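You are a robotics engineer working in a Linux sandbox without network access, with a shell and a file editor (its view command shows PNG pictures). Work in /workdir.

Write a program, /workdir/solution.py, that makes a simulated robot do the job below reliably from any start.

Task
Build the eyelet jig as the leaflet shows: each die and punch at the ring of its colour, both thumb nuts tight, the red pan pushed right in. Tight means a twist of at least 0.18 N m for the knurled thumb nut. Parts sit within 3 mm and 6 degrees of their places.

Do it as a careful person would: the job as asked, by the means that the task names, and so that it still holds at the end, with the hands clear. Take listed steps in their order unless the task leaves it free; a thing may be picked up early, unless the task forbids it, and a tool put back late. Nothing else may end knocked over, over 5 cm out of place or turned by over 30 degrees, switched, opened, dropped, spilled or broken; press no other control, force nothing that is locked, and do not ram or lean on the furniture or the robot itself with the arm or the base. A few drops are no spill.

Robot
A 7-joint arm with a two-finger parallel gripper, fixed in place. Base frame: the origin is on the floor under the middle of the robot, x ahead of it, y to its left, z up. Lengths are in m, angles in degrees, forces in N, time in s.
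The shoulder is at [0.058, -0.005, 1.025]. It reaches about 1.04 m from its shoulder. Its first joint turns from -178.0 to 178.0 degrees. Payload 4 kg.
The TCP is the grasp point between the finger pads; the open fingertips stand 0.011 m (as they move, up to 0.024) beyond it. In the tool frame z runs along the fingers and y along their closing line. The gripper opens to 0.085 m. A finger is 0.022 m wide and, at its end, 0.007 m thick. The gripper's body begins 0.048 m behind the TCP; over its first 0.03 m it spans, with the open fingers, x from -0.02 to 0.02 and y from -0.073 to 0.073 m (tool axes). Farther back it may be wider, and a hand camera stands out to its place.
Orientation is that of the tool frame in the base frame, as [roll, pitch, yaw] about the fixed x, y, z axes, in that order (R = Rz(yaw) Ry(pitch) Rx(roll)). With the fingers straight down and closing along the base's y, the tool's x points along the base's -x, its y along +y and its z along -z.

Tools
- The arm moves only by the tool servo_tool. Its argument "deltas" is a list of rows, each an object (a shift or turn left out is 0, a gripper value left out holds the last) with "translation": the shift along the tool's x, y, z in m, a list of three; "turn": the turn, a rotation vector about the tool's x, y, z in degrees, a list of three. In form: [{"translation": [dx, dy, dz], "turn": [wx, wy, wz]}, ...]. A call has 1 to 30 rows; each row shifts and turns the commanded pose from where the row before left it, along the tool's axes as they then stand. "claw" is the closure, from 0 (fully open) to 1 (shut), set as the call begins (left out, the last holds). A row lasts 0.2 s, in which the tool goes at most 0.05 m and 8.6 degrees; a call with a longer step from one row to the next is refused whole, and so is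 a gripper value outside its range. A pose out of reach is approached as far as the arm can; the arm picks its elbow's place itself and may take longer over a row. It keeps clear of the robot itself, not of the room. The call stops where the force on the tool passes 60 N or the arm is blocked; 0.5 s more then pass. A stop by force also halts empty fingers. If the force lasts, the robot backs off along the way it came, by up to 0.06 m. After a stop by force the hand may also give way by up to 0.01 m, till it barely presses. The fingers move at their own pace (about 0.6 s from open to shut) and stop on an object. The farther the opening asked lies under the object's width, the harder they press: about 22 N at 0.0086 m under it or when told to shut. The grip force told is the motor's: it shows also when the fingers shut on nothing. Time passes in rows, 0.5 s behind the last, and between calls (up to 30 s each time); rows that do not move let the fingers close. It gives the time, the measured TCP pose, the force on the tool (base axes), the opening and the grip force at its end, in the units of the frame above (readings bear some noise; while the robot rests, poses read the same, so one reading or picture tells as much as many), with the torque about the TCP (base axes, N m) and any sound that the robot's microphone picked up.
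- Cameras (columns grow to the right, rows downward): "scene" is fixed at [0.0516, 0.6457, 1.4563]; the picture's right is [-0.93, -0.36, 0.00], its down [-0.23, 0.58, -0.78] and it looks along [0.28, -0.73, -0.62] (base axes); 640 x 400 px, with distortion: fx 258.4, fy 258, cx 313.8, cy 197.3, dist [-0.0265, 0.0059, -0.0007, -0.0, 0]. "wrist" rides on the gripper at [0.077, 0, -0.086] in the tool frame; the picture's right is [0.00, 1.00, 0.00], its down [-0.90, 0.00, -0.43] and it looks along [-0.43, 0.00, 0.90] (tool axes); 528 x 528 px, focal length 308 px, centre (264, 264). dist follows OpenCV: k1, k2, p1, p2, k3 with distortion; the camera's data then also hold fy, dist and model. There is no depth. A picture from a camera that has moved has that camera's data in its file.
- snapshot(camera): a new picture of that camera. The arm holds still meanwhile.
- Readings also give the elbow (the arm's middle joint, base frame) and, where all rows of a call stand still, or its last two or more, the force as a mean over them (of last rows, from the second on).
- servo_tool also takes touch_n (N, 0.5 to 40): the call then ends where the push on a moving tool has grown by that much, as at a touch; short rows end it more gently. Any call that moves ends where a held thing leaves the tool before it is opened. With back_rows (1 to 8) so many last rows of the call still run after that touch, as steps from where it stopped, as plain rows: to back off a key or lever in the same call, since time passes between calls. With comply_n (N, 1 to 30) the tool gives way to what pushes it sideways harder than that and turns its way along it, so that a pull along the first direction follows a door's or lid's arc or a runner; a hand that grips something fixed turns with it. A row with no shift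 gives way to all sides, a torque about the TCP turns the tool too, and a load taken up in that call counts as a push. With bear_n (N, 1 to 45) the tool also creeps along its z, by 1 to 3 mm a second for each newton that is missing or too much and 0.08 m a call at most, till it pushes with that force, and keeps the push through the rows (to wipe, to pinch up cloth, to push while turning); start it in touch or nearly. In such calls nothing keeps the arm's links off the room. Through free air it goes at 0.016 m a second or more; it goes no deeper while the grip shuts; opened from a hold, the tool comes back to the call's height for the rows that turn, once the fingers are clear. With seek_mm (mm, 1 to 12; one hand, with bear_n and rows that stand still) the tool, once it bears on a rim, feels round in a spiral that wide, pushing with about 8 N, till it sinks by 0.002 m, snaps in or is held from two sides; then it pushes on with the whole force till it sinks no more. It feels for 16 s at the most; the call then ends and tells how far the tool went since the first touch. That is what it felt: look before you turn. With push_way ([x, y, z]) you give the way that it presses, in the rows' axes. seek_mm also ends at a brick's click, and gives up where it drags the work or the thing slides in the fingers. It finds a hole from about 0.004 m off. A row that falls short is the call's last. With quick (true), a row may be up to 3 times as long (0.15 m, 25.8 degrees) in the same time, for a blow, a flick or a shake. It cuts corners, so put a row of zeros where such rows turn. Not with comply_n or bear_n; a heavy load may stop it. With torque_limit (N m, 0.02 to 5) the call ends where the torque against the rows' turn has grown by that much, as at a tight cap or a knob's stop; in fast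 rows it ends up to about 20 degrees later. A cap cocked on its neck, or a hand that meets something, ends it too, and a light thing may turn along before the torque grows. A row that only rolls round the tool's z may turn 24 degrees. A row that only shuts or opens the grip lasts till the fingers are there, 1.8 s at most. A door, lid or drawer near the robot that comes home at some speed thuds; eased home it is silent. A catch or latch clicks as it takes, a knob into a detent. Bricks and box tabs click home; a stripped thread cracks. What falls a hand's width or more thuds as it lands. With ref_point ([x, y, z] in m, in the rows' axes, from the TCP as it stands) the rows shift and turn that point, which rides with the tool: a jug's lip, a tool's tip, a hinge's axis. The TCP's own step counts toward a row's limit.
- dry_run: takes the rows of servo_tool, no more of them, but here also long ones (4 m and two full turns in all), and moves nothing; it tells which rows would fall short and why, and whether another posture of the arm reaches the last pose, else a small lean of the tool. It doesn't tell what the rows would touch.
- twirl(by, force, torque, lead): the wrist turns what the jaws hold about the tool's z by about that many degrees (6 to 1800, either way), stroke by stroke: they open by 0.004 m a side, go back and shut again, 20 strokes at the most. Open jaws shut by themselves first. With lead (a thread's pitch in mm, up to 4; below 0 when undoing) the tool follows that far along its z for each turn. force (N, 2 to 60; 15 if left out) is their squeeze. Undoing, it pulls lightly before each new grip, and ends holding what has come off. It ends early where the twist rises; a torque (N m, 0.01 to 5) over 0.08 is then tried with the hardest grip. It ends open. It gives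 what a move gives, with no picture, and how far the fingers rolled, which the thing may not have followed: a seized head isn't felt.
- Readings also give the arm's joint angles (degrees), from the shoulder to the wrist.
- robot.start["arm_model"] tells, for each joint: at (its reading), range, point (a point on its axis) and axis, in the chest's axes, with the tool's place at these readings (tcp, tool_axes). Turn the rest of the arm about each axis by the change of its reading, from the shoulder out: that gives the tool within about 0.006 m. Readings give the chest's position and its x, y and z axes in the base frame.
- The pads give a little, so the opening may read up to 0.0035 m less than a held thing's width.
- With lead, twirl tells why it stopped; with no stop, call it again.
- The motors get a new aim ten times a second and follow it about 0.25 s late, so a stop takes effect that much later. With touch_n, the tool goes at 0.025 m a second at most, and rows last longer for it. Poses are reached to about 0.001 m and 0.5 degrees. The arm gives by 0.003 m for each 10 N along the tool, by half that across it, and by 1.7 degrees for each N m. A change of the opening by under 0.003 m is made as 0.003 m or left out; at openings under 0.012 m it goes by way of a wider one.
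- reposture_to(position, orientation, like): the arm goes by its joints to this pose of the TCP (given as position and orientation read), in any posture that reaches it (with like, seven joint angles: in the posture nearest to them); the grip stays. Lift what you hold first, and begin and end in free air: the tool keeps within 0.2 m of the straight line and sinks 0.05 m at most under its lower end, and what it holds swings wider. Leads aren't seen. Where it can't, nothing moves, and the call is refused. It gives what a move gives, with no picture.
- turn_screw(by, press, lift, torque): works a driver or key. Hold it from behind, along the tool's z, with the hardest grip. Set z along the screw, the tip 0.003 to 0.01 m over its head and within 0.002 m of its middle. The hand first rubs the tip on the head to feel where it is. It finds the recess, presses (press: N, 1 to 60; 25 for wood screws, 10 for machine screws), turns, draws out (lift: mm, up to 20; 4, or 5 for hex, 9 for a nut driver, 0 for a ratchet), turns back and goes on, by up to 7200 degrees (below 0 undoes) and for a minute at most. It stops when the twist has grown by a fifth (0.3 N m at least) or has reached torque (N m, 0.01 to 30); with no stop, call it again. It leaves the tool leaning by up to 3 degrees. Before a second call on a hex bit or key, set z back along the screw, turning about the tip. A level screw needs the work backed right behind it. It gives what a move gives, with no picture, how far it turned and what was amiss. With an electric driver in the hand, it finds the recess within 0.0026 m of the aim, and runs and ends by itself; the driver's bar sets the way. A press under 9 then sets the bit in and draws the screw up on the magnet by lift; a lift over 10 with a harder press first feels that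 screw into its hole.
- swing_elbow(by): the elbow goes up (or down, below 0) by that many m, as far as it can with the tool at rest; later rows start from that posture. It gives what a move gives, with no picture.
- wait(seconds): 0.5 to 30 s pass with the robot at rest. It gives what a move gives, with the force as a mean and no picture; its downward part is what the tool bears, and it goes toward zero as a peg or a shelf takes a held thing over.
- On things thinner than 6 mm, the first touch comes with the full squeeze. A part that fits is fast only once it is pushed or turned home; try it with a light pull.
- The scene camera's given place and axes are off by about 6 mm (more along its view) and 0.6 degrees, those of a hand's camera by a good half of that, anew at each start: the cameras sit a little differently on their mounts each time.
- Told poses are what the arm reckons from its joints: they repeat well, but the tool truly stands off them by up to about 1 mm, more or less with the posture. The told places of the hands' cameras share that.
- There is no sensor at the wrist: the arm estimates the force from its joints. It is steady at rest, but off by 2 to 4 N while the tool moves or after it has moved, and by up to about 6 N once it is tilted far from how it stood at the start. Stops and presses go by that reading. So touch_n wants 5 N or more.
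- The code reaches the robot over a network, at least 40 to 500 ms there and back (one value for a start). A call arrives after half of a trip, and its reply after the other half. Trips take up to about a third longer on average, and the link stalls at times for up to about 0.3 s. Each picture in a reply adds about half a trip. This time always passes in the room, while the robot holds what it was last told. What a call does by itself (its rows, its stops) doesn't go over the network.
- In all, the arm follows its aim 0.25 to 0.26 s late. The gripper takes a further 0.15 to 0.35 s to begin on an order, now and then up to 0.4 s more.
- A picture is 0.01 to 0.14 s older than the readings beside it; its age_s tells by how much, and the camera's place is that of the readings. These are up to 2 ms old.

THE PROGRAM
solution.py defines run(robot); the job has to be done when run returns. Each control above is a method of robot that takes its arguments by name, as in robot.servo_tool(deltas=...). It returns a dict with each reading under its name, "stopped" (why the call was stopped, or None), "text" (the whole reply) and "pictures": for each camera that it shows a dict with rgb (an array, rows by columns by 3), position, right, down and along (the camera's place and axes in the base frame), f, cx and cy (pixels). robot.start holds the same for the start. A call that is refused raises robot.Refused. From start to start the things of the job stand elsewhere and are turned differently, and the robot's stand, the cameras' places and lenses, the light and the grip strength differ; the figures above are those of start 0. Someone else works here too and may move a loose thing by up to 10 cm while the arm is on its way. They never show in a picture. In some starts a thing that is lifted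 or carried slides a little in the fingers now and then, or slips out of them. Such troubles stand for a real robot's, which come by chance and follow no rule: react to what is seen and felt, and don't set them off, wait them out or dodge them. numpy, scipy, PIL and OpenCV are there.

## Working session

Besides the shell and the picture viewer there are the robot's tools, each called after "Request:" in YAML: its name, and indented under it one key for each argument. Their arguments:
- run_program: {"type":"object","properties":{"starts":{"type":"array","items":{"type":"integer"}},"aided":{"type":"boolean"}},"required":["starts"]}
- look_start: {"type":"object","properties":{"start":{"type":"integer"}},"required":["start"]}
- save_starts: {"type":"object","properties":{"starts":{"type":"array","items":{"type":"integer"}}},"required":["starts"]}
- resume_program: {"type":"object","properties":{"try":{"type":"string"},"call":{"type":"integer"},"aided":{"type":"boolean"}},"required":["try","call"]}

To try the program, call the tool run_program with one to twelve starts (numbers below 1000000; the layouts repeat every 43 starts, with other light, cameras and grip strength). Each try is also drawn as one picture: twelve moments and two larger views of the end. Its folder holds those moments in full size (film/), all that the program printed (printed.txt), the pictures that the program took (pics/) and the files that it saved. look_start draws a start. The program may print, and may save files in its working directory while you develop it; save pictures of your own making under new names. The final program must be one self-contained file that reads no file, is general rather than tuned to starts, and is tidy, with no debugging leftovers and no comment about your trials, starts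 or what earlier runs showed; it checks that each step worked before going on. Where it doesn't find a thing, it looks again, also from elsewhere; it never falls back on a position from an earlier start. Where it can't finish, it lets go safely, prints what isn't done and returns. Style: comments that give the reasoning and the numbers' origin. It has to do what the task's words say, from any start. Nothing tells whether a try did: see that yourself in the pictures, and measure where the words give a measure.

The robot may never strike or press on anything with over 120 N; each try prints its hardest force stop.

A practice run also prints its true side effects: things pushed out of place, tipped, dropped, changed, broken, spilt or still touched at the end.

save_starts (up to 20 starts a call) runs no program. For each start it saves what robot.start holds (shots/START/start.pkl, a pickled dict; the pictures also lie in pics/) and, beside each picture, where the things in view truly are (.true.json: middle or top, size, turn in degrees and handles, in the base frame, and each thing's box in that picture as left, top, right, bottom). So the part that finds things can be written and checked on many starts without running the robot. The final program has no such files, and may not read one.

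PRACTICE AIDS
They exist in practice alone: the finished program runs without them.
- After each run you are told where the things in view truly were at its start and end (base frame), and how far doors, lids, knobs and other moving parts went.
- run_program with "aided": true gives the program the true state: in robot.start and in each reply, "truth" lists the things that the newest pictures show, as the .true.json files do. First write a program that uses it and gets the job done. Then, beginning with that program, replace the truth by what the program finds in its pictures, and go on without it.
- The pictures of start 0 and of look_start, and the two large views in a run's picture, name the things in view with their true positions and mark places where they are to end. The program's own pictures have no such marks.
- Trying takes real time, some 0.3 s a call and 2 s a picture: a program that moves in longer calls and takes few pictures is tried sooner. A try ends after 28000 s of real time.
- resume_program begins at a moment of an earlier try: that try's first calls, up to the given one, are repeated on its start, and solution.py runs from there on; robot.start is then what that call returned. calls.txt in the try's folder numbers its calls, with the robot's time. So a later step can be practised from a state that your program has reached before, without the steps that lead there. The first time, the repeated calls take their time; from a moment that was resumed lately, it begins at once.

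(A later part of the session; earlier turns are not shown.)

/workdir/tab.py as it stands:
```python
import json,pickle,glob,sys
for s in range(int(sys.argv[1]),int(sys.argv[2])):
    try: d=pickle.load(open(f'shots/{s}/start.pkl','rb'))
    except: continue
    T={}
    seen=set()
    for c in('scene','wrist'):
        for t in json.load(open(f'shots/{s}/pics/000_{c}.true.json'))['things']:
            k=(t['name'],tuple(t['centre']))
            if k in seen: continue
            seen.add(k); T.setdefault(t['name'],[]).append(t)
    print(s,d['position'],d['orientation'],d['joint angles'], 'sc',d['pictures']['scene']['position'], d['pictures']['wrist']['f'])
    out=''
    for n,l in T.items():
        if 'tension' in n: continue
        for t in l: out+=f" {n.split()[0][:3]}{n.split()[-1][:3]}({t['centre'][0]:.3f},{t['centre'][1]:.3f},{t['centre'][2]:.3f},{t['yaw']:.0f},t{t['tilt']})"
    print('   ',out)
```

```bash
cd /workdir; python3 tab.py 36 37; python3 tab.py 40 45; python3 - <<'E'
import pickle,numpy as np,cv2
ims=[]
for s in range(43):
    d=pickle.load(open(f'shots/{s}/start.pkl','rb'))
    im=d['pictures']['scene']['rgb'].copy(); cv2.putText(im,str(s),(5,25),0,0.9,(255,0,0),2)
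    ims.append(im)
ims+= [ims[0]*0]*5
for k in range(4):
    m=np.vstack([np.hstack(ims[k*12+r*3:k*12+r*3+3]) for r in range(4)])
    cv2.imwrite(f'pics/sc{k}.jpg',m[:,:,::-1],[1,92])
E
```

```text
36 [-0.0777, 0.44, 1.0086] [-179.9, 0.0, -180.0] [92.2, 24.5, -22.6, 84.4, 9.6, 73.1, 64.2] sc [0.3975 0.4972 1.4555] 307.9
     eyebas(0.325,0.467,0.787,-45,t0) slupan(0.172,0.434,0.747,174,t0) bradie(0.134,0.529,0.750,101,t0) brapun(0.213,0.687,0.773,-61,t0) bladie(0.128,0.625,0.750,-156,t0) blapun(0.280,0.592,0.773,-166,t0) guibri(0.385,0.325,0.748,57,t0) spatub(0.538,0.334,0.755,28,t0) spatub(0.400,0.505,0.755,152,t0) knunut(0.504,0.276,0.747,43,t0) knunut(0.439,0.271,0.747,-70,t0) redtem(-0.093,0.583,0.752,-20,t0) lartem(-0.037,0.641,0.752,55,t0) smatem(0.019,0.698,0.752,-120,t0) punblo(0.192,0.611,0.752,-42,t0) platem(-0.246,0.723,0.752,127,t0)
40 [0.528, -0.1273, 1.0072] [179.9, 0.0, 180.0] [11.3, 29.5, 43.6, 81.4, -20.5, 77.1, -146.8] sc [0.0542 0.4999 1.4559] 307.9
     eyebas(0.680,0.116,0.787,-91,t0) slupan(0.552,0.134,0.747,-144,t0) bradie(0.548,0.184,0.750,72,t0) brapun(0.694,0.333,0.773,-170,t0) bladie(0.623,0.343,0.750,-64,t0) blapun(0.699,0.248,0.778,-88,t0) guibri(0.519,-0.112,0.748,71,t0) spatub(0.835,-0.179,0.755,81,t0) spatub(0.776,-0.143,0.755,-126,t0) knunut(0.526,0.025,0.747,-25,t0) knunut(0.673,-0.049,0.747,-42,t0)
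41 [0.4946, -0.2245, 1.0225] [180.0, 0.0, -180.0] [-5.5, 28.0, 36.0, 78.3, -16.3, 78.9, -138.6] sc [0.4038 0.4965 1.2973] 307.9
     eyebas(0.710,0.050,0.787,-90,t0) slupan(0.581,0.145,0.747,-114,t0) bradie(0.661,0.185,0.750,118,t0) brapun(0.734,0.301,0.773,-39,t0) bladie(0.616,0.226,0.750,92,t0) blapun(0.795,0.192,0.773,-162,t0) guibri(0.583,-0.171,0.748,-49,t0) spatub(0.558,-0.054,0.755,113,t0) spatub(0.589,0.052,0.755,56,t0) knunut(0.602,-0.006,0.747,95,t0) knunut(0.776,-0.144,0.747,-151,t0)
42 [0.2261, 0.4006, 1.0017] [179.9, -0.1, -180.0] [64.9, 19.4, -3.2, 91.3, 1.0, 69.3, 111.6] sc [0.3999 0.6459 1.2958] 307.9
     eyebas(0.660,0.200,0.787,-90,t0) slupan(0.538,0.337,0.747,167,t0) bradie(0.626,0.329,0.763,-89,t0) brapun(0.709,0.433,0.773,63,t0) bladie(0.598,0.434,0.750,-57,t0) blapun(0.678,0.330,0.778,-89,t0) guibri(0.518,0.109,0.748,110,t0) spatub(0.741,0.371,0.755,-99,t0) spatub(0.628,-0.007,0.755,-129,t0) knunut(0.707,0.005,0.747,162,t0) knunut(0.565,-0.032,0.747,-65,t0) redtem(0.446,0.579,0.752,-65,t0) lartem(0.527,0.580,0.752,10,t0)
43 [0.295, 0.3715, 1.0675] [-179.9, 0.0, -180.0] [57.5, 17.9, -0.1, 80.9, 0.1, 81.2, 122.4] sc [0.4037 0.6409 1.2936] 307.9
     eyebas(0.746,0.188,0.787,96,t0) slupan(0.614,0.289,0.747,6,t0) bradie(0.689,0.312,0.750,2,t0) brapun(0.774,0.428,0.778,-90,t0) bladie(0.609,0.378,0.750,-79,t0) blapun(0.753,0.350,0.773,171,t0) guibri(0.579,0.060,0.748,141,t0) spatub(0.639,0.210,0.755,133,t0) spatub(0.692,0.056,0.755,166,t0) knunut(0.741,-0.002,0.747,2,t0) knunut(0.625,-0.065,0.747,160,t0) redtem(0.496,0.579,0.752,-65,t0)
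44 [0.1998, 0.416, 1.0871] [-180.0, 0.0, -179.9] [73.2, 17.3, 2.9, 78.2, -0.9, 84.5, 109.7] sc [0.3984 0.6477 1.4548] 307.9
     eyebas(0.560,0.200,0.787,-90,t0) slupan(0.442,0.290,0.747,-92,t0) bradie(0.472,0.368,0.750,153,t0) brapun(0.641,0.399,0.773,116,t0) bladie(0.548,0.451,0.750,-109,t0) blapun(0.598,0.350,0.778,-90,t0) guibri(0.550,-0.051,0.748,179,t0) spatub(0.481,0.197,0.755,-123,t0) spatub(0.428,0.168,0.755,93,t0) knunut(0.609,0.036,0.747,28,t0) knunut(0.538,0.031,0.747,108,t0) redtem(0.346,0.579,0.752,-65,t0) lartem(0.427,0.580,0.752,10,t0)
```

View /workdir/pics/sc0.jpg

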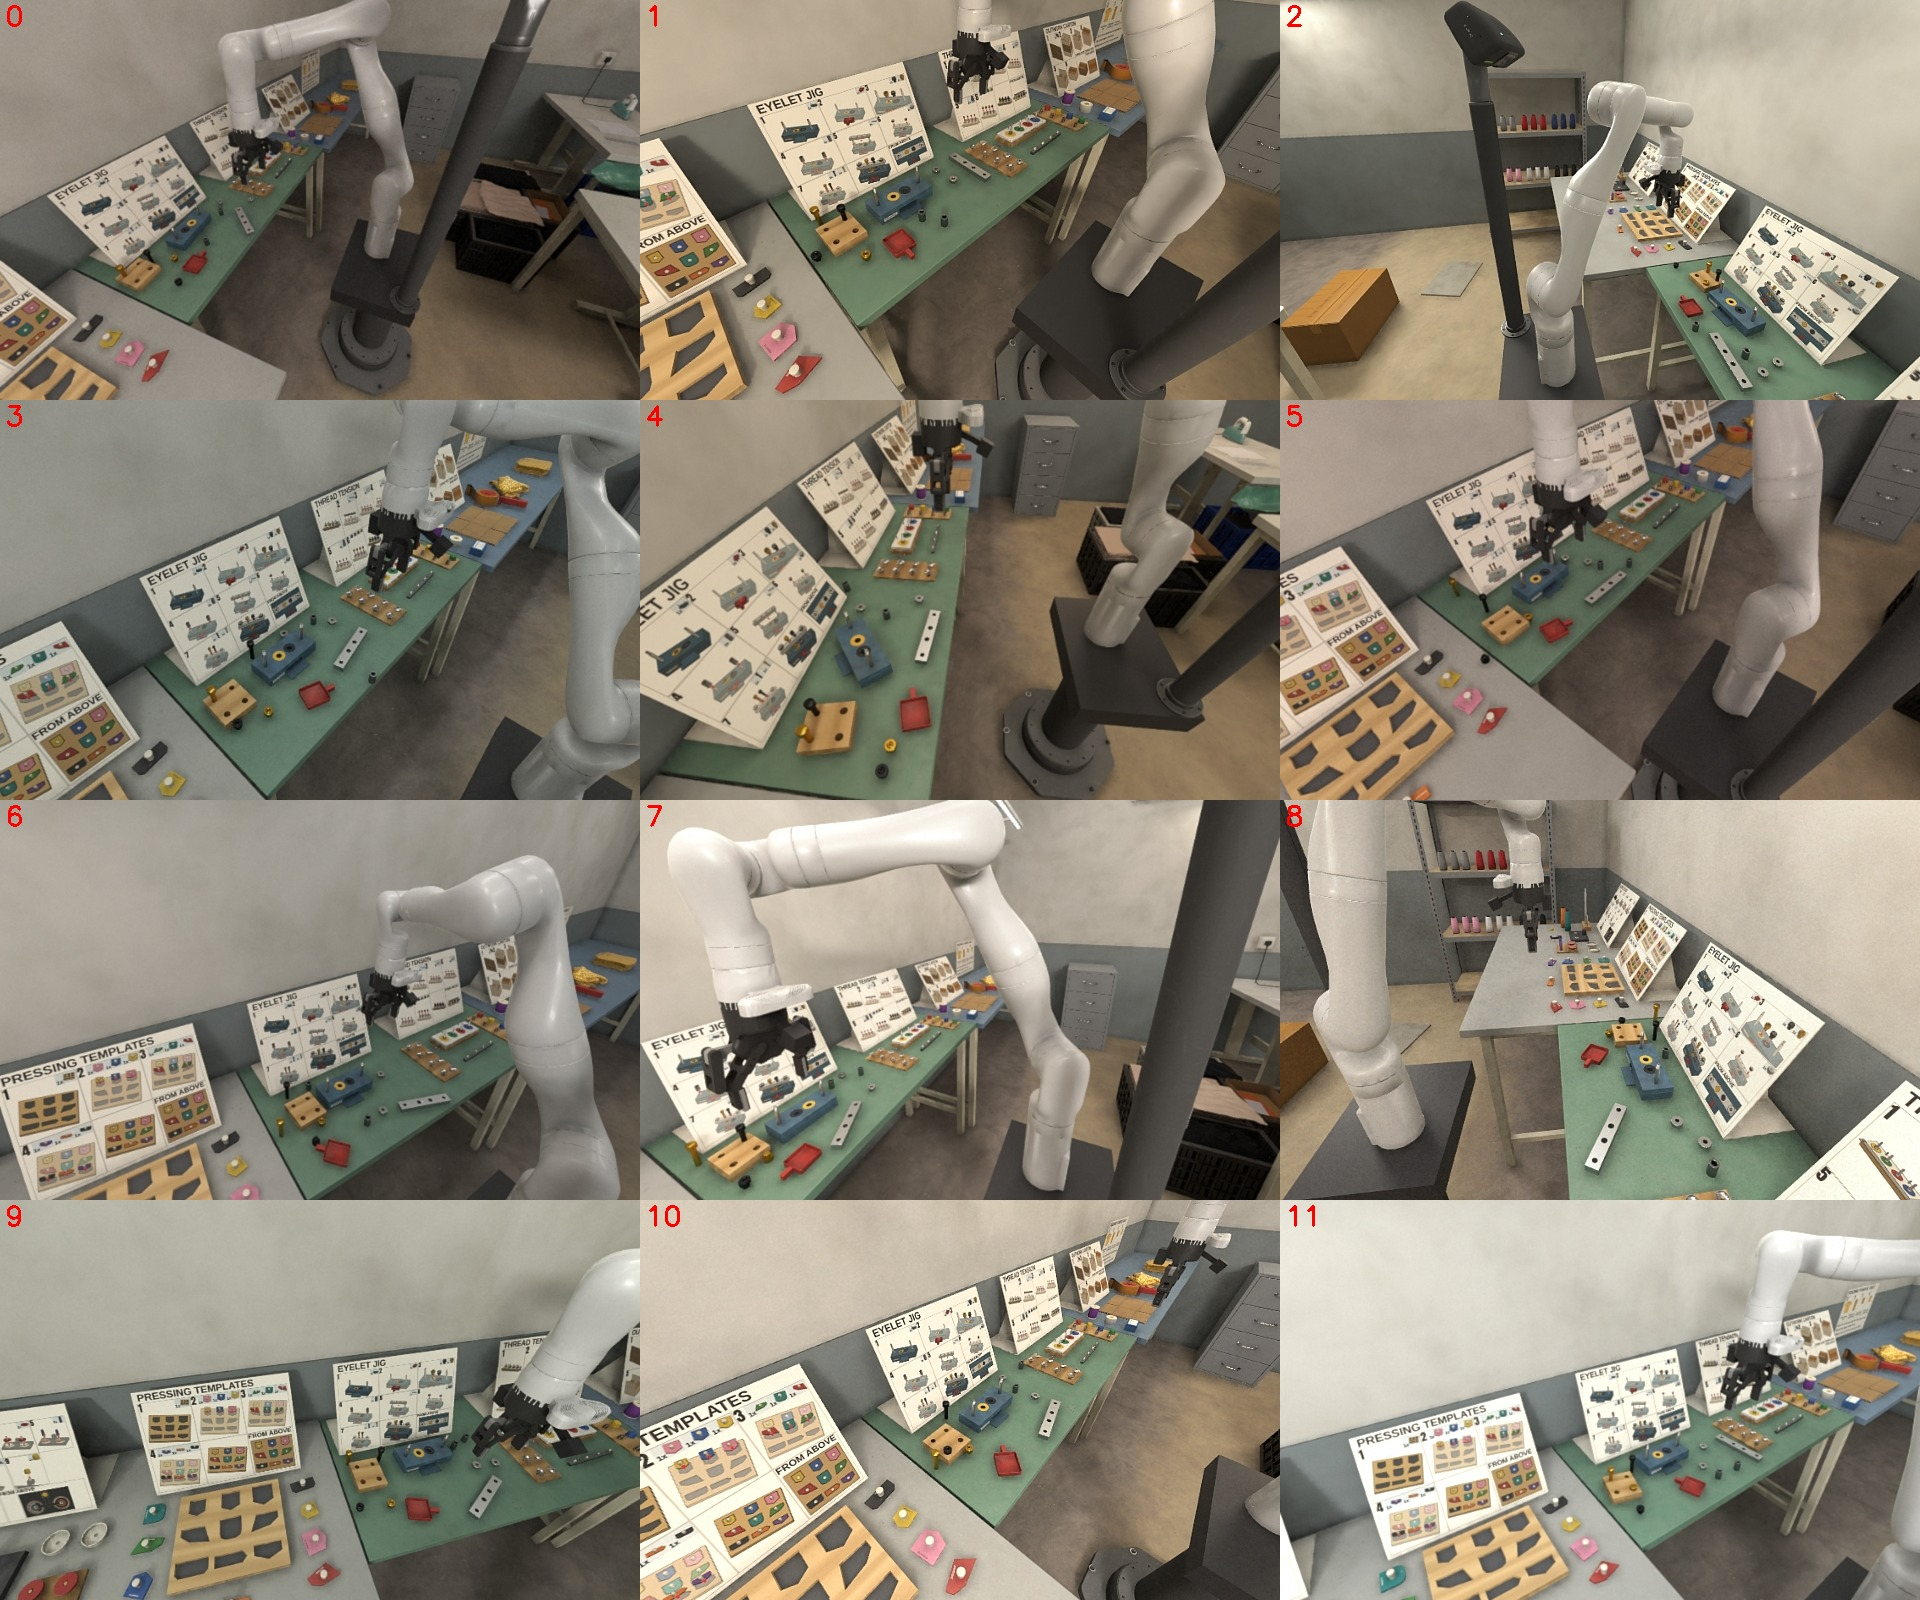

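```bash
cd /workdir; cat > lib0.py <<'E'
import numpy as np, cv2, pickle, math
from scipy.spatial.transform import Rotation as Rot
def Rz(a): return Rot.from_euler('z',a,degrees=True).as_matrix()
def Ry(a): return Rot.from_euler('y',a,degrees=True).as_matrix()
def Rx(a): return Rot.from_euler('x',a,degrees=True).as_matrix()
DOWN=np.diag([-1.,1,-1])
CAMP=np.array([0.077,0,-0.086]); CAMA=np.array([-0.43,0,0.903])
class Arm:
    def __init__(s,robot):
        s.r=robot; s.take(robot.start); s.n=0
    def take(s,o):
        s.o=o; s.p=np.array(o['position'],float); s.R=Rot.from_euler('xyz',o['orientation'],degrees=True).as_matrix(); return o
    def rows(s,p,R,step=0.04,ang=7.):
        dp=np.array(p)-s.p; rv=Rot.from_matrix(s.R.T@R).as_rotvec()
        n=max(1,math.ceil(np.linalg.norm(dp)/step),math.ceil(np.degrees(np.linalg.norm(rv))/ang))
        out=[]
        for i in range(n):
            Ri=s.R@Rot.from_rotvec(rv*i/n).as_matrix()
            out.append(dict(translation=list(Ri.T@dp/n),turn=list(np.degrees(rv)/n)))
        return out
    def move(s,p,R=None,step=0.04,ang=7.,**k):
        R=s.R if R is None else R
        rows=s.rows(p,R,step,ang)
        for i in range(0,len(rows),30):
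            o=s.take(s.r.servo_tool(deltas=rows[i:i+30],**k))
        print('move err',np.round((s.p-p)*1000,1),np.round(np.degrees(Rot.from_matrix(s.R@R.T).as_rotvec()),2),o['stopped'],o['ft_force'],o['joint angles'],list(o.get('pictures',{})))
        return o
    def snap(s,name,cam='wrist'):
        o=s.r.snapshot(camera=cam); pic=o['pictures'][cam]
        pickle.dump(dict(pic=pic,truth=o.get('truth'),p=s.p,R=s.R),open(f'{name}.pkl','wb'))
        cv2.imwrite(f'{name}.png',pic['rgb'][:,:,::-1]); return pic
def things(o,name): 
    t=o['truth']; t=t['things'] if isinstance(t,dict) else t
    return [x for x in t if x['name']==name]
E
cat lib0.py > solution.py; cat >> solution.py <<'E'
def run(robot):
    a=Arm(robot)
    print(type(robot.start['truth']))
    b=np.array(things(robot.start,'eyelet jig base')[0]['centre'])
    def look(t,pitch,dist,yaw=0):
        R=Rz(yaw)@Ry(-pitch)@DOWN
        c=np.array(t)-R@CAMA*dist
        return c-R@CAMP,R
    a.move([a.p[0],a.p[1],1.05])
    a.move(*look([b[0]+0.19,b[1],0.93],35,0.33)); print(a.o['text']); a.snap('L0')
    for i,(dy,z,dx) in enumerate([(0.12,0.93,0.19),(0,0.93,0.19),(-0.12,0.93,0.19),(-0.12,0.85,0.15),(0,0.85,0.15),(0.12,0.85,0.15)]):
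        a.move(*look([b[0]+dx,b[1]+dy,z],25,0.22)); a.snap(f'L{i+1}')
    a.move([b[0]-0.1,b[1],1.0],DOWN)
    for i,(dx,dy) in enumerate([(-0.02,0),(-0.02,0.17),(-0.02,-0.17)]):
        a.move([b[0]+dx,b[1]+dy,0.88],DOWN); a.snap(f'T{i}')
    a.move(*look([b[0]-0.03,b[1],0.76],30,0.22)); a.snap('F0')
    a.move([b[0]-0.1,b[1],1.0],DOWN)
E
```

```text
(no output)
```

Request:
run_program:
  starts: [1]
  aided: true

```text
start 1: the program ran to its end; ended at 28 s after 25 calls; force stops 0; side effects: none; picture: runs/005_start1/film.png
truly, at the start (base frame, m): eyelet jig base middle [0.56, 0.2, 0.787], turned -90.0 degrees; slug pan middle [0.442, 0.29, 0.747], turned -92.0 degrees; brass die middle [0.472, 0.368, 0.75], turned 153.0 degrees; brass punch middle [0.641, 0.399, 0.773], turned 116.0 degrees; black die middle [0.548, 0.451, 0.75], turned -109.0 degrees; black punch middle [0.598, 0.35, 0.778], turned -90.0 degrees; guide bridge middle [0.55, -0.051, 0.748], turned 179.0 degrees; spacer tube middle [0.481, 0.197, 0.755], turned -123.0 degrees; spacer tube middle [0.428, 0.168, 0.755], turned 93.0 degrees; knurled thumb nut middle [0.609, 0.036, 0.747], turned 28.0 degrees; knurled thumb nut middle [0.538, 0.031, 0.747], turned 108.0 degrees; tension disc middle [0.553, -0.13, 0.761], turned 90.0 degrees; tension disc middle [0.501, -0.13, 0.761], turned 90.0 degrees; tension disc middle [0.605, -0.13, 0.761], turned 90.0 degrees; tension disc middle [0.449, -0.13, 0.761], turned 90.0 degrees; tension disc middle [0.553, -0.18, 0.758], turned 90.0 degrees
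truly, at the end (base frame, m): eyelet jig base middle [0.56, 0.2, 0.787], turned -90.0 degrees; slug pan middle [0.442, 0.29, 0.747], turned -92.0 degrees; brass die middle [0.472, 0.368, 0.75], turned 153.0 degrees; brass punch middle [0.641, 0.399, 0.773], turned 116.0 degrees; black die middle [0.548, 0.451, 0.75], turned -109.0 degrees; black punch middle [0.598, 0.35, 0.778], turned -90.0 degrees; guide bridge middle [0.55, -0.051, 0.748], turned 179.0 degrees; spacer tube middle [0.481, 0.197, 0.755], turned -123.0 degrees; spacer tube middle [0.428, 0.168, 0.755], turned 93.0 degrees; knurled thumb nut middle [0.609, 0.036, 0.747], turned 28.0 degrees; knurled thumb nut middle [0.538, 0.031, 0.747], turned 108.0 degrees; punch block middle [0.572, 0.375, 0.752], turned -90.0 degrees; eyelet jig leaflet middle [0.756, 0.2, 0.88], turned -90.0 degrees; tension disc middle [0.449, -0.13, 0.761], turned 90.0 degrees; tension disc middle [0.501, -0.13, 0.761], turned 90.0 degrees; tension disc middle [0.553, -0.13, 0.761], turned 90.0 degrees
<class 'list'>
move err [-0.3 -0.1  0.1] [ 0.  -0.1  0. ] None [0.2, 0.8, -0.6] [20.4, 27.0, 40.8, 75.9, -17.3, 83.2, -160.6] []
move err [-0.4  0.4  0.2] [-0.16 -0.1  -0.01] None [0.7, 1.3, 0.5] [84.9, 29.8, 82.6, 99.2, -32.9, 43.4, -175.3] []
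time_s: 3.3
position: [0.5748, 0.2004, 1.0666]
orientation: [-179.8, 35.1, -179.9]
ft_force: [0.7, 1.3, 0.5]
torque: [-0.02, 0.31, -0.14]
grip_width: 0.0852
grip_force: 0.0
joint angles: [84.9, 29.8, 82.6, 99.2, -32.9, 43.4, -175.3]
elbow: [0.0901, 0.2131, 1.387]
joints allow a turn about the tool's z of: [20.0, -360.0]
chest position: [0.0001, 0.0001, 1.0249]
chest axes: [[1.0, 0.0, 0.0], [0.0, 1.0, 0.0], [0.0, 0.0, 1.0]]
move err [-1.1 -2.7 -0.4] [ 0.45 -0.3   0.71] None [-0.1, -0.2, -0.5] [58.5, 72.8, 117.2, 58.8, -91.1, 96.6, -175.3] []
move err [0.5 1.7 0.6] [-0.09  0.2  -0.44] None [0.5, 1.2, 0.2] [54.7, 70.2, 114.5, 71.4, -86.9, 95.5, -159.0] []
move err [-0.6  0.4  0.8] [ 0.   0.2 -0.3] None [1.1, 0.3, -0.5] [46.1, 67.8, 113.0, 79.5, -86.7, 95.9, -142.4] []
move err [-0.  -0.2 -0.5] [-0.09 -0.1   0.06] None [0.9, -0.5, 2.0] [51.7, 74.5, 111.1, 96.4, -90.4, 91.7, -132.6] []
move err [ 0.2 -1.4  0.6] [-0.09  0.1   0.06] None [-0.1, 0.4, 0.0] [61.6, 77.1, 112.5, 88.9, -89.6, 90.8, -150.0] []
move err [-0.   1.2 -0.9] [-0.18  0.1   0.02] None [-0.3, 0.1, 0.7] [67.3, 79.1, 112.9, 75.0, -89.2, 90.2, -169.8] []
move err [-0.3  0.1 -0.3] [ 0.2 -0.1  0.1] None [0.4, 1.2, -0.8] [71.6, 58.8, 107.1, 90.8, -57.7, 104.2, -151.8] []
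move err [-0.1 -0.3 -0.3] [-0.1  0.  -0.3] None [-1.1, 0.5, -0.3] [61.4, 69.7, 94.7, 87.1, -69.8, 95.5, -152.8] []
move err [ -0.4 -18.3   0.1] [0.2 0.  0.1] None [0.2, 0.9, -0.5] [65.9, 80.3, 107.4, 68.4, -87.2, 109.7, -175.3] []
move err [-0.3 -0.7  0.7] [0.4 0.  0.2] None [0.1, 1.1, -0.5] [45.5, 69.9, 98.4, 95.5, -69.3, 96.2, -127.2] []
move err [ 0.4  0.7 -0.8] [-0.35 -0.1  -0.3 ] None [0.8, -0.1, 0.3] [89.3, 82.9, 108.8, 130.8, -92.8, 77.2, -135.4] []
move err [ 1.1  0.7 -0.6] [-0.4 -0.   0.3] None [-0.4, 1.6, -0.5] [71.5, 59.0, 106.9, 90.1, -57.5, 104.2, -152.1] []
```

```bash
cd /workdir; ls runs/005_start1 runs/005_start1/*/; cat runs/005_start1/calls.txt | head -30; cat > mont.py <<'E'
import sys,cv2,numpy as np
# mont.py out cols scale files...
out,cols,sc=sys.argv[1],int(sys.argv[2]),float(sys.argv[3])
ims=[cv2.imread(f) for f in sys.argv[4:]]
ims=[cv2.resize(i,None,fx=sc,fy=sc,interpolation=cv2.INTER_CUBIC if sc>1 else cv2.INTER_AREA) for i in ims]
h=max(i.shape[0] for i in ims); w=max(i.shape[1] for i in ims)
ims=[np.pad(i,((0,h-i.shape[0]),(0,w-i.shape[1]),(0,0))) for i in ims]
while len(ims)%cols: ims.append(ims[0]*0)
cv2.imwrite(out,np.vstack([np.hstack(ims[i:i+cols]) for i in range(0,len(ims),cols)]))
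E
cd runs/005_start1; python3 - <<'E'
import cv2,numpy as np
ims=[cv2.rotate(cv2.imread(f'L{i}.png'),cv2.ROTATE_180)[130:] for i in (1,2,3,6,5,4)]
cv2.imwrite('/workdir/pics/m.png',np.vstack([np.hstack(ims[:3]),np.hstack(ims[3:])]))
E
```

```text
runs/005_start1:
F0.pkl
F0.png
L0.pkl
L0.png
L1.pkl
L1.png
L2.pkl
L2.png
L3.pkl
L3.png
L4.pkl
L4.png
L5.pkl
L5.png
L6.pkl
L6.png
T0.pkl
T0.png
T1.pkl
T1.png
T2.pkl
T2.png
calls.txt
film
film.png
pics
printed.txt
solution.py

runs/005_start1/film/:
00_0s.png
01_0s.png
02_8s.png
03_8s.png
04_14s.png
05_14s.png
06_20s.png
07_20s.png
08_26s.png
09_26s.png
10_28s.png
11_28s.png

runs/005_start1/pics/:
000_scene.json
000_scene.png
000_wrist.json
000_wrist.png
003_wrist.json
003_wrist.png
006_wrist.json
006_wrist.png
008_wrist.json
008_wrist.png
010_wrist.json
010_wrist.png
012_wrist.json
012_wrist.png
015_wrist.json
015_wrist.png
017_wrist.json
017_wrist.png
021_wrist.json
021_wrist.png
023_wrist.json
023_wrist.png
025_wrist.json
025_wrist.png
028_wrist.json
028_wrist.png
1 1.0 s servo_tool
2 3.3 s servo_tool
3 3.4 s snapshot
4 7.7 s servo_tool
5 7.8 s snapshot
6 9.1 s servo_tool
7 9.2 s snapshot
8 10.7 s servo_tool
9 10.8 s snapshot
10 12.0 s servo_tool
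11 12.1 s snapshot
12 14.3 s servo_tool
13 14.3 s snapshot
14 15.9 s servo_tool
15 16.0 s snapshot
16 18.6 s servo_tool
17 20.1 s servo_tool
18 20.2 s snapshot
19 22.1 s servo_tool
20 22.2 s snapshot
21 24.6 s servo_tool
22 24.7 s snapshot
23 26.4 s servo_tool
24 26.4 s snapshot
25 28.1 s servo_tool
```

View /workdir/pics/m.png

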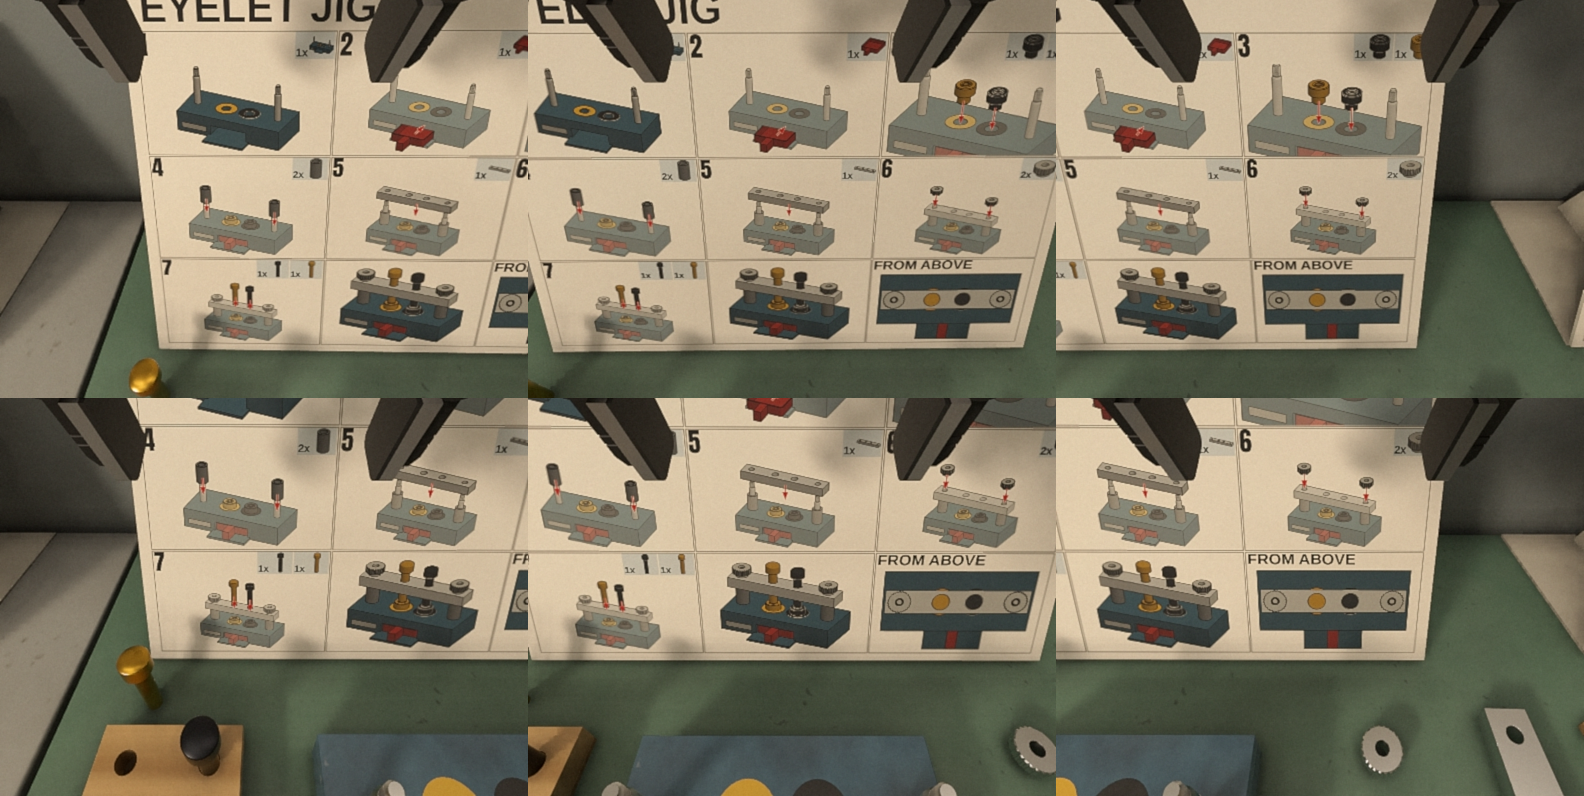

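```bash
cd /workdir/runs/005_start1; python3 - <<'E'
import cv2,numpy as np
ims=[cv2.resize(cv2.rotate(cv2.imread(f'{i}.png'),cv2.ROTATE_180)[130:],None,fx=1.5,fy=1.5,interpolation=cv2.INTER_CUBIC) for i in ('T1','T0','T2','F0')]
cv2.imwrite('/workdir/pics/m.png',np.vstack([np.hstack(ims[:2]),np.hstack(ims[2:])]))
a=cv2.rotate(cv2.imread('L2.png'),cv2.ROTATE_180); b=cv2.rotate(cv2.imread('L3.png'),cv2.ROTATE_180); c=cv2.rotate(cv2.imread('L5.png'),cv2.ROTATE_180)
f=lambda x:cv2.resize(x,(540,380),interpolation=cv2.INTER_CUBIC)
cv2.imwrite('/workdir/pics/m2.png',np.hstack([f(a[160:287,160:340]),f(b[160:287,180:360+10]),f(c[278:398,165:345])]))
E
```

```text
(no output)
```

View /workdir/pics/m.png

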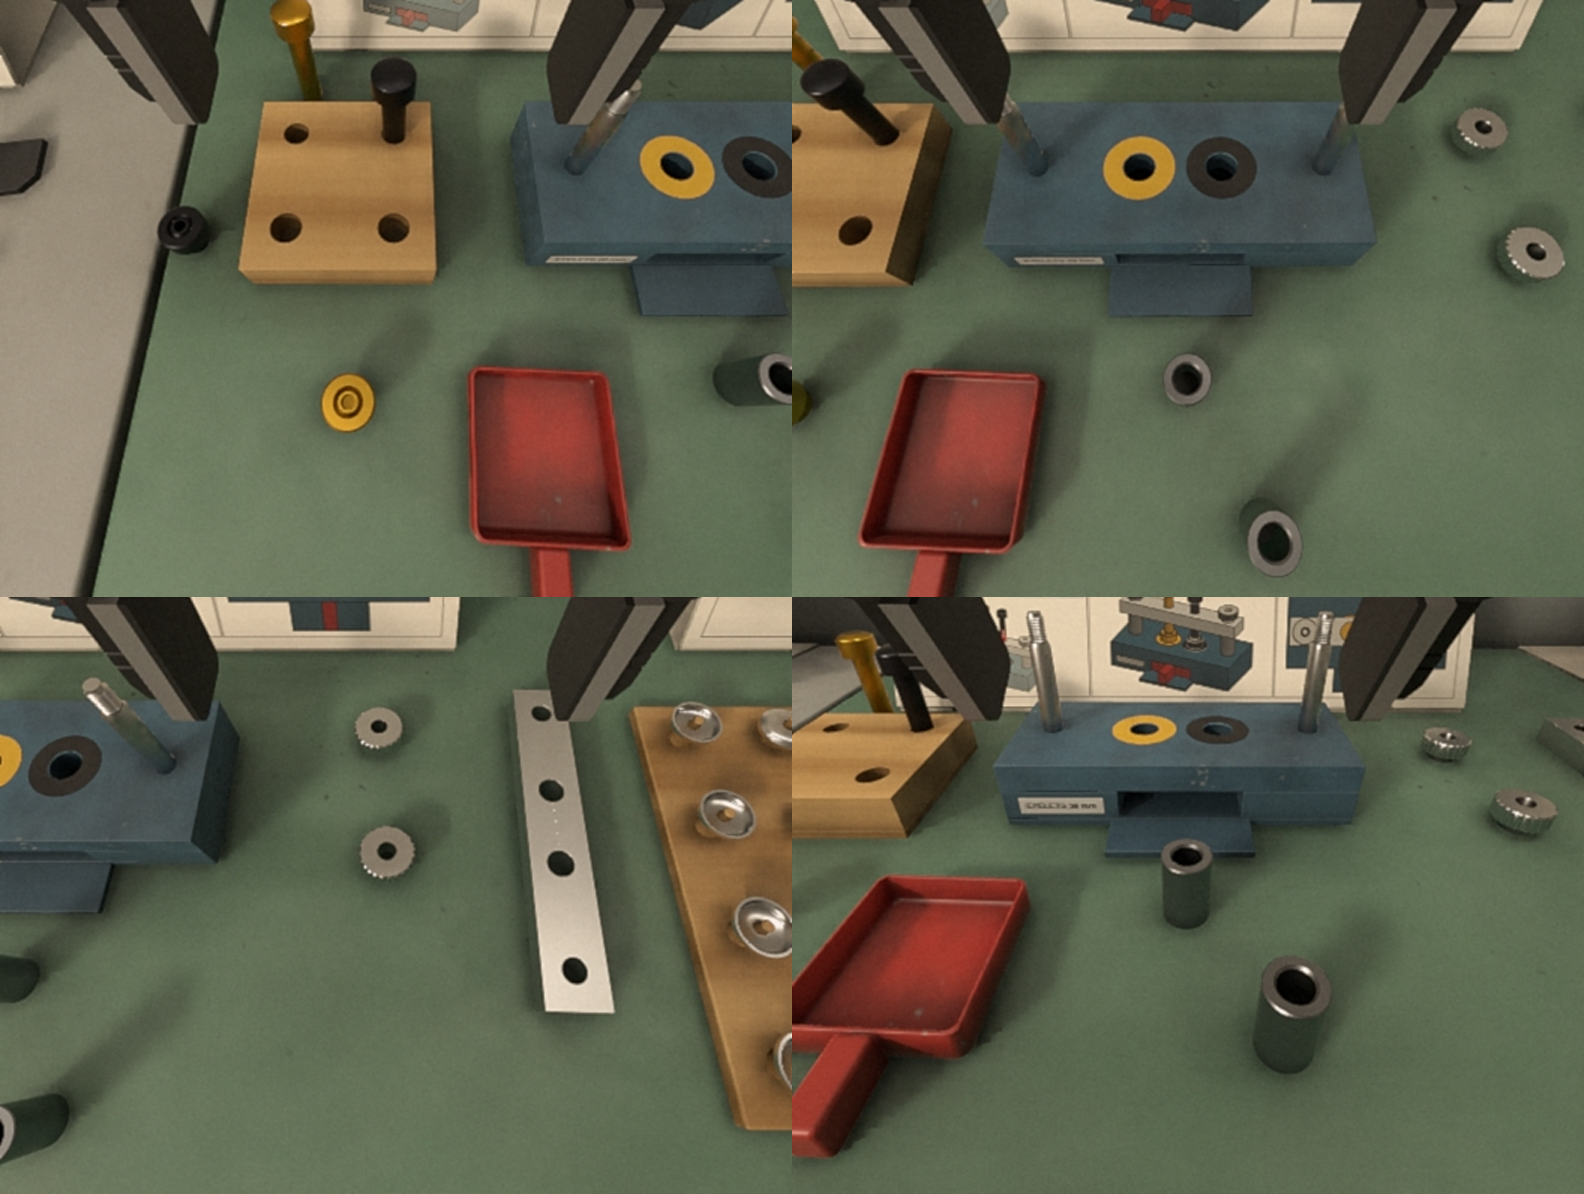

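View /workdir/pics/m2.png

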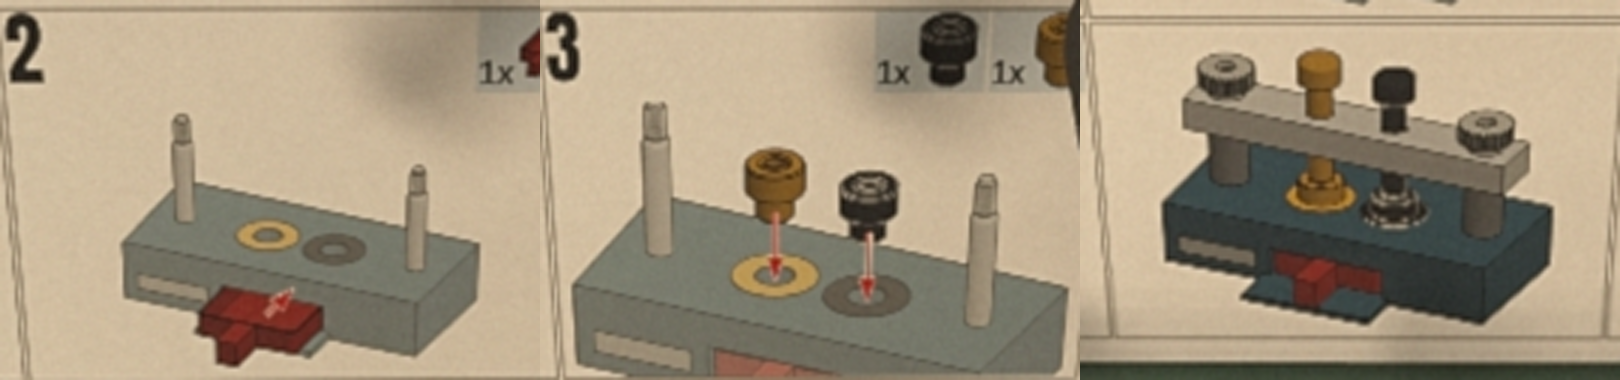

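```bash
cd /workdir; python3 - <<'E'
import pickle,numpy as np,cv2,json
ims=[]
for s in (26,25,5,21,24,4,36,28,12):
    d=pickle.load(open(f'shots/{s}/start.pkl','rb'))
    T=json.load(open(f'shots/{s}/pics/000_scene.true.json'))['things']
    b=[t['box'] for t in T if t['name']=='eyelet jig base' and 'box' in t]
    im=d['pictures']['scene']['rgb']
    cx,cy=((b[0][0]+b[0][2])//2,(b[0][1]+b[0][3])//2) if b else (250,250)
    x0=int(np.clip(cx-110,0,640-220)); y0=int(np.clip(cy-90,0,400-160))
    c=cv2.resize(im[y0:y0+160,x0:x0+220],None,fx=2.3,fy=2.3,interpolation=cv2.INTER_CUBIC)
    cv2.putText(c,str(s),(5,25),0,0.9,(255,0,0),2); ims.append(c)
cv2.imwrite('pics/m.png',np.vstack([np.hstack(ims[r*3:r*3+3]) for r in range(3)])[:,:,::-1])
E
```

```text
(no output)
```

View /workdir/pics/m.png

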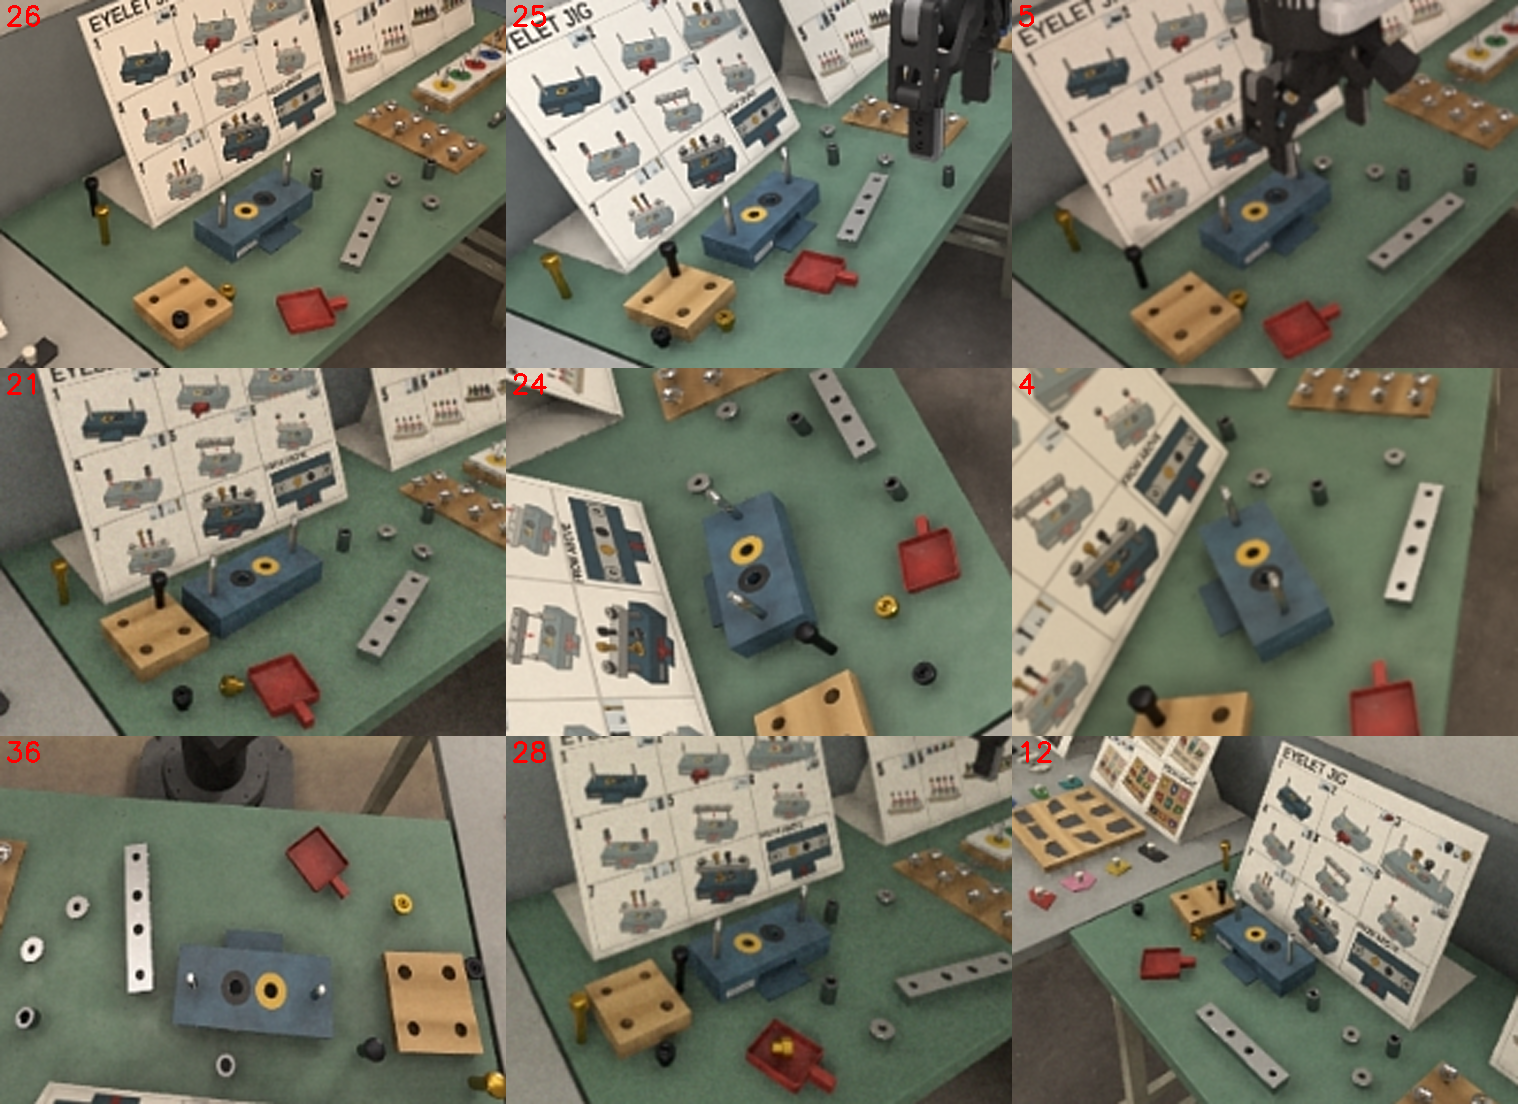

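```bash
cd /workdir; cat > tri.py <<'E'
import pickle,numpy as np
P={n:pickle.load(open(f'runs/005_start1/{n}.pkl','rb'))['pic'] for n in('T0','T1','T2','F0')}
off={'T1':(0,0),'T0':(792,0),'T2':(0,597),'F0':(792,597)}
def ray(n,x,y):
    p=P[n]; u=527-((x-off[n][0]+.5)/1.5-.5); v=527-((y-off[n][1]+.5)/1.5-.5+130)
    d=p['along']+p['right']*(u-p['cx'])/p['f']+p['down']*(v-p['cy'])/p['f']
    return p['position'],d/np.linalg.norm(d)
def tri(*obs):
    A=np.zeros((3,3));b=np.zeros(3)
    for o in obs:
        c,d=ray(*o); M=np.eye(3)-np.outer(d,d); A+=M;b+=M@c
    return np.round(np.linalg.solve(A,b)*1000,1)
def onz(o,z):
    c,d=ray(*o); return np.round((c+d*(z-c[2])/d[2])*1000,1)
print('FL',tri(('T0',986,244),('F0',995,768),('T1',529,243)))
print('FR',tri(('T0',1375,243),('F0',1364,768),('T2',190,843)))
print('BL',tri(('T0',1010,103),('F0',1030,703),('T1',527,103)))
print('brass',tri(('T0',1139,167),('F0',1144,729),('T1',677,167)))
print('black',tri(('T0',1221,167),('F0',1218,729),('T1',759,167),('T2',66,765)))
print('studL foot',tri(('T0',1038,167),('F0',1053,729),('T1',576,167)))
print('studR foot',tri(('T0',1324,167),('F0',1309,729),('T2',166,765)))
print('studL top',tri(('F0',1035,613),('T1',633,88)))
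print('studR top',tri(('F0',1326,613),('T2',92,686)))
print('apron',tri(('T0',1108,315),('F0',1105,855),('T1',642,315)),tri(('T0',1252,315),('F0',1255,854),('T2',101,911)))
print('slot',tri(('T0',1116,254),('F0',1117,791)),tri(('T0',1244,254),('F0',1243,791)))
print('slot bot',tri(('T0',1118,265),('F0',1119,817)))
print('pan',tri(('T1',471,369),('T0',906,371),('F0',885,878)),tri(('T1',608,373),('T0',1044,375),('F0',1026,881)),tri(('T1',630,549),('T0',1012,553),('F0',966,1036)))
print('spacer',tri(('T0',1187,379),('F0',1187,856),('T1',778,378)))
print('nut',tri(('T0',1534,252),('F0',1525,803),('T2',387,851)))
print('bridge holes',[onz(('T2',x,y),.756) for x,y in((541,713),(551,790),(560,863),(574,970))])
E
python3 tri.py
cat lib0.py > solution.py; cat >> solution.py <<'E'
def run(robot):
    a=Arm(robot)
    B=things(robot.start,'eyelet jig base')[0]
    b=np.array(B['centre']); yaw=B['yaw']
    c=b+Rz(yaw)@np.array([0,0.015,0])
    print(b,c)
    a.move([c[0]-0.1,c[1],1.0],DOWN); a.snap('A0')
    R=Rz(yaw)@DOWN
    a.move([c[0],c[1],0.86],R); a.snap('A1')
    a.move([c[0],c[1],0.776],R,touch_n=10); a.snap('A2')
    a.take(robot.servo_tool(deltas=[{}]*3,claw=1)); print(a.o['text'])
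    a.move([c[0],c[1],0.84],R,step=0.02); print(a.o['text'])
    a.move([c[0]-0.05,c[1],0.87],R,step=0.02)
    a.move(a.p,Rz(0)@DOWN); print(a.o['text']);a.snap('A3')
    a.move(a.p,Rz(-90)@DOWN); print(a.o['text'])
    a.move([c[0]-0.02,c[1],0.84],step=0.02)
    a.move([c[0]-0.02,c[1],0.77],touch_n=12); print(a.o['text'])
    a.take(robot.servo_tool(deltas=[{}]*3,claw=0))
    a.move([a.p[0],a.p[1],0.86]); a.snap('A4')
    a.move([c[0]-0.1,c[1],1.0],DOWN); a.snap('A5')
E
```

```text
FL [535.6 290.8 770.4]
FR [532.  119.  775.6]
BL [605.5 288.7 777.2]
brass [569.9 221.9 776.7]
black [569.6 184.  777.5]
studL foot [569.7 269.1 776.9]
studR foot [569.4 136.6 777.3]
studL top [569.4 268.4 834. ]
studR top [569.6 137.6 834.7]
apron [508.  236.8 744.2] [508.2 169.7 744.3]
slot [533.3 233.3 760.6] [532.9 173.5 760.9]
slot bot [532.8 233.9 745.4]
pan [483.  320.  753.6] [481.  261.9 754.3] [419.7 264.5 753.1]
spacer [478.4 200.3 768.7]
nut [535.6  33.3 753.4]
bridge holes [array([615.5, -50.4, 756. ]), array([568. , -49.1, 756. ]), array([529.4, -47.9, 756. ]), array([481.9, -46.6, 756. ])]
```

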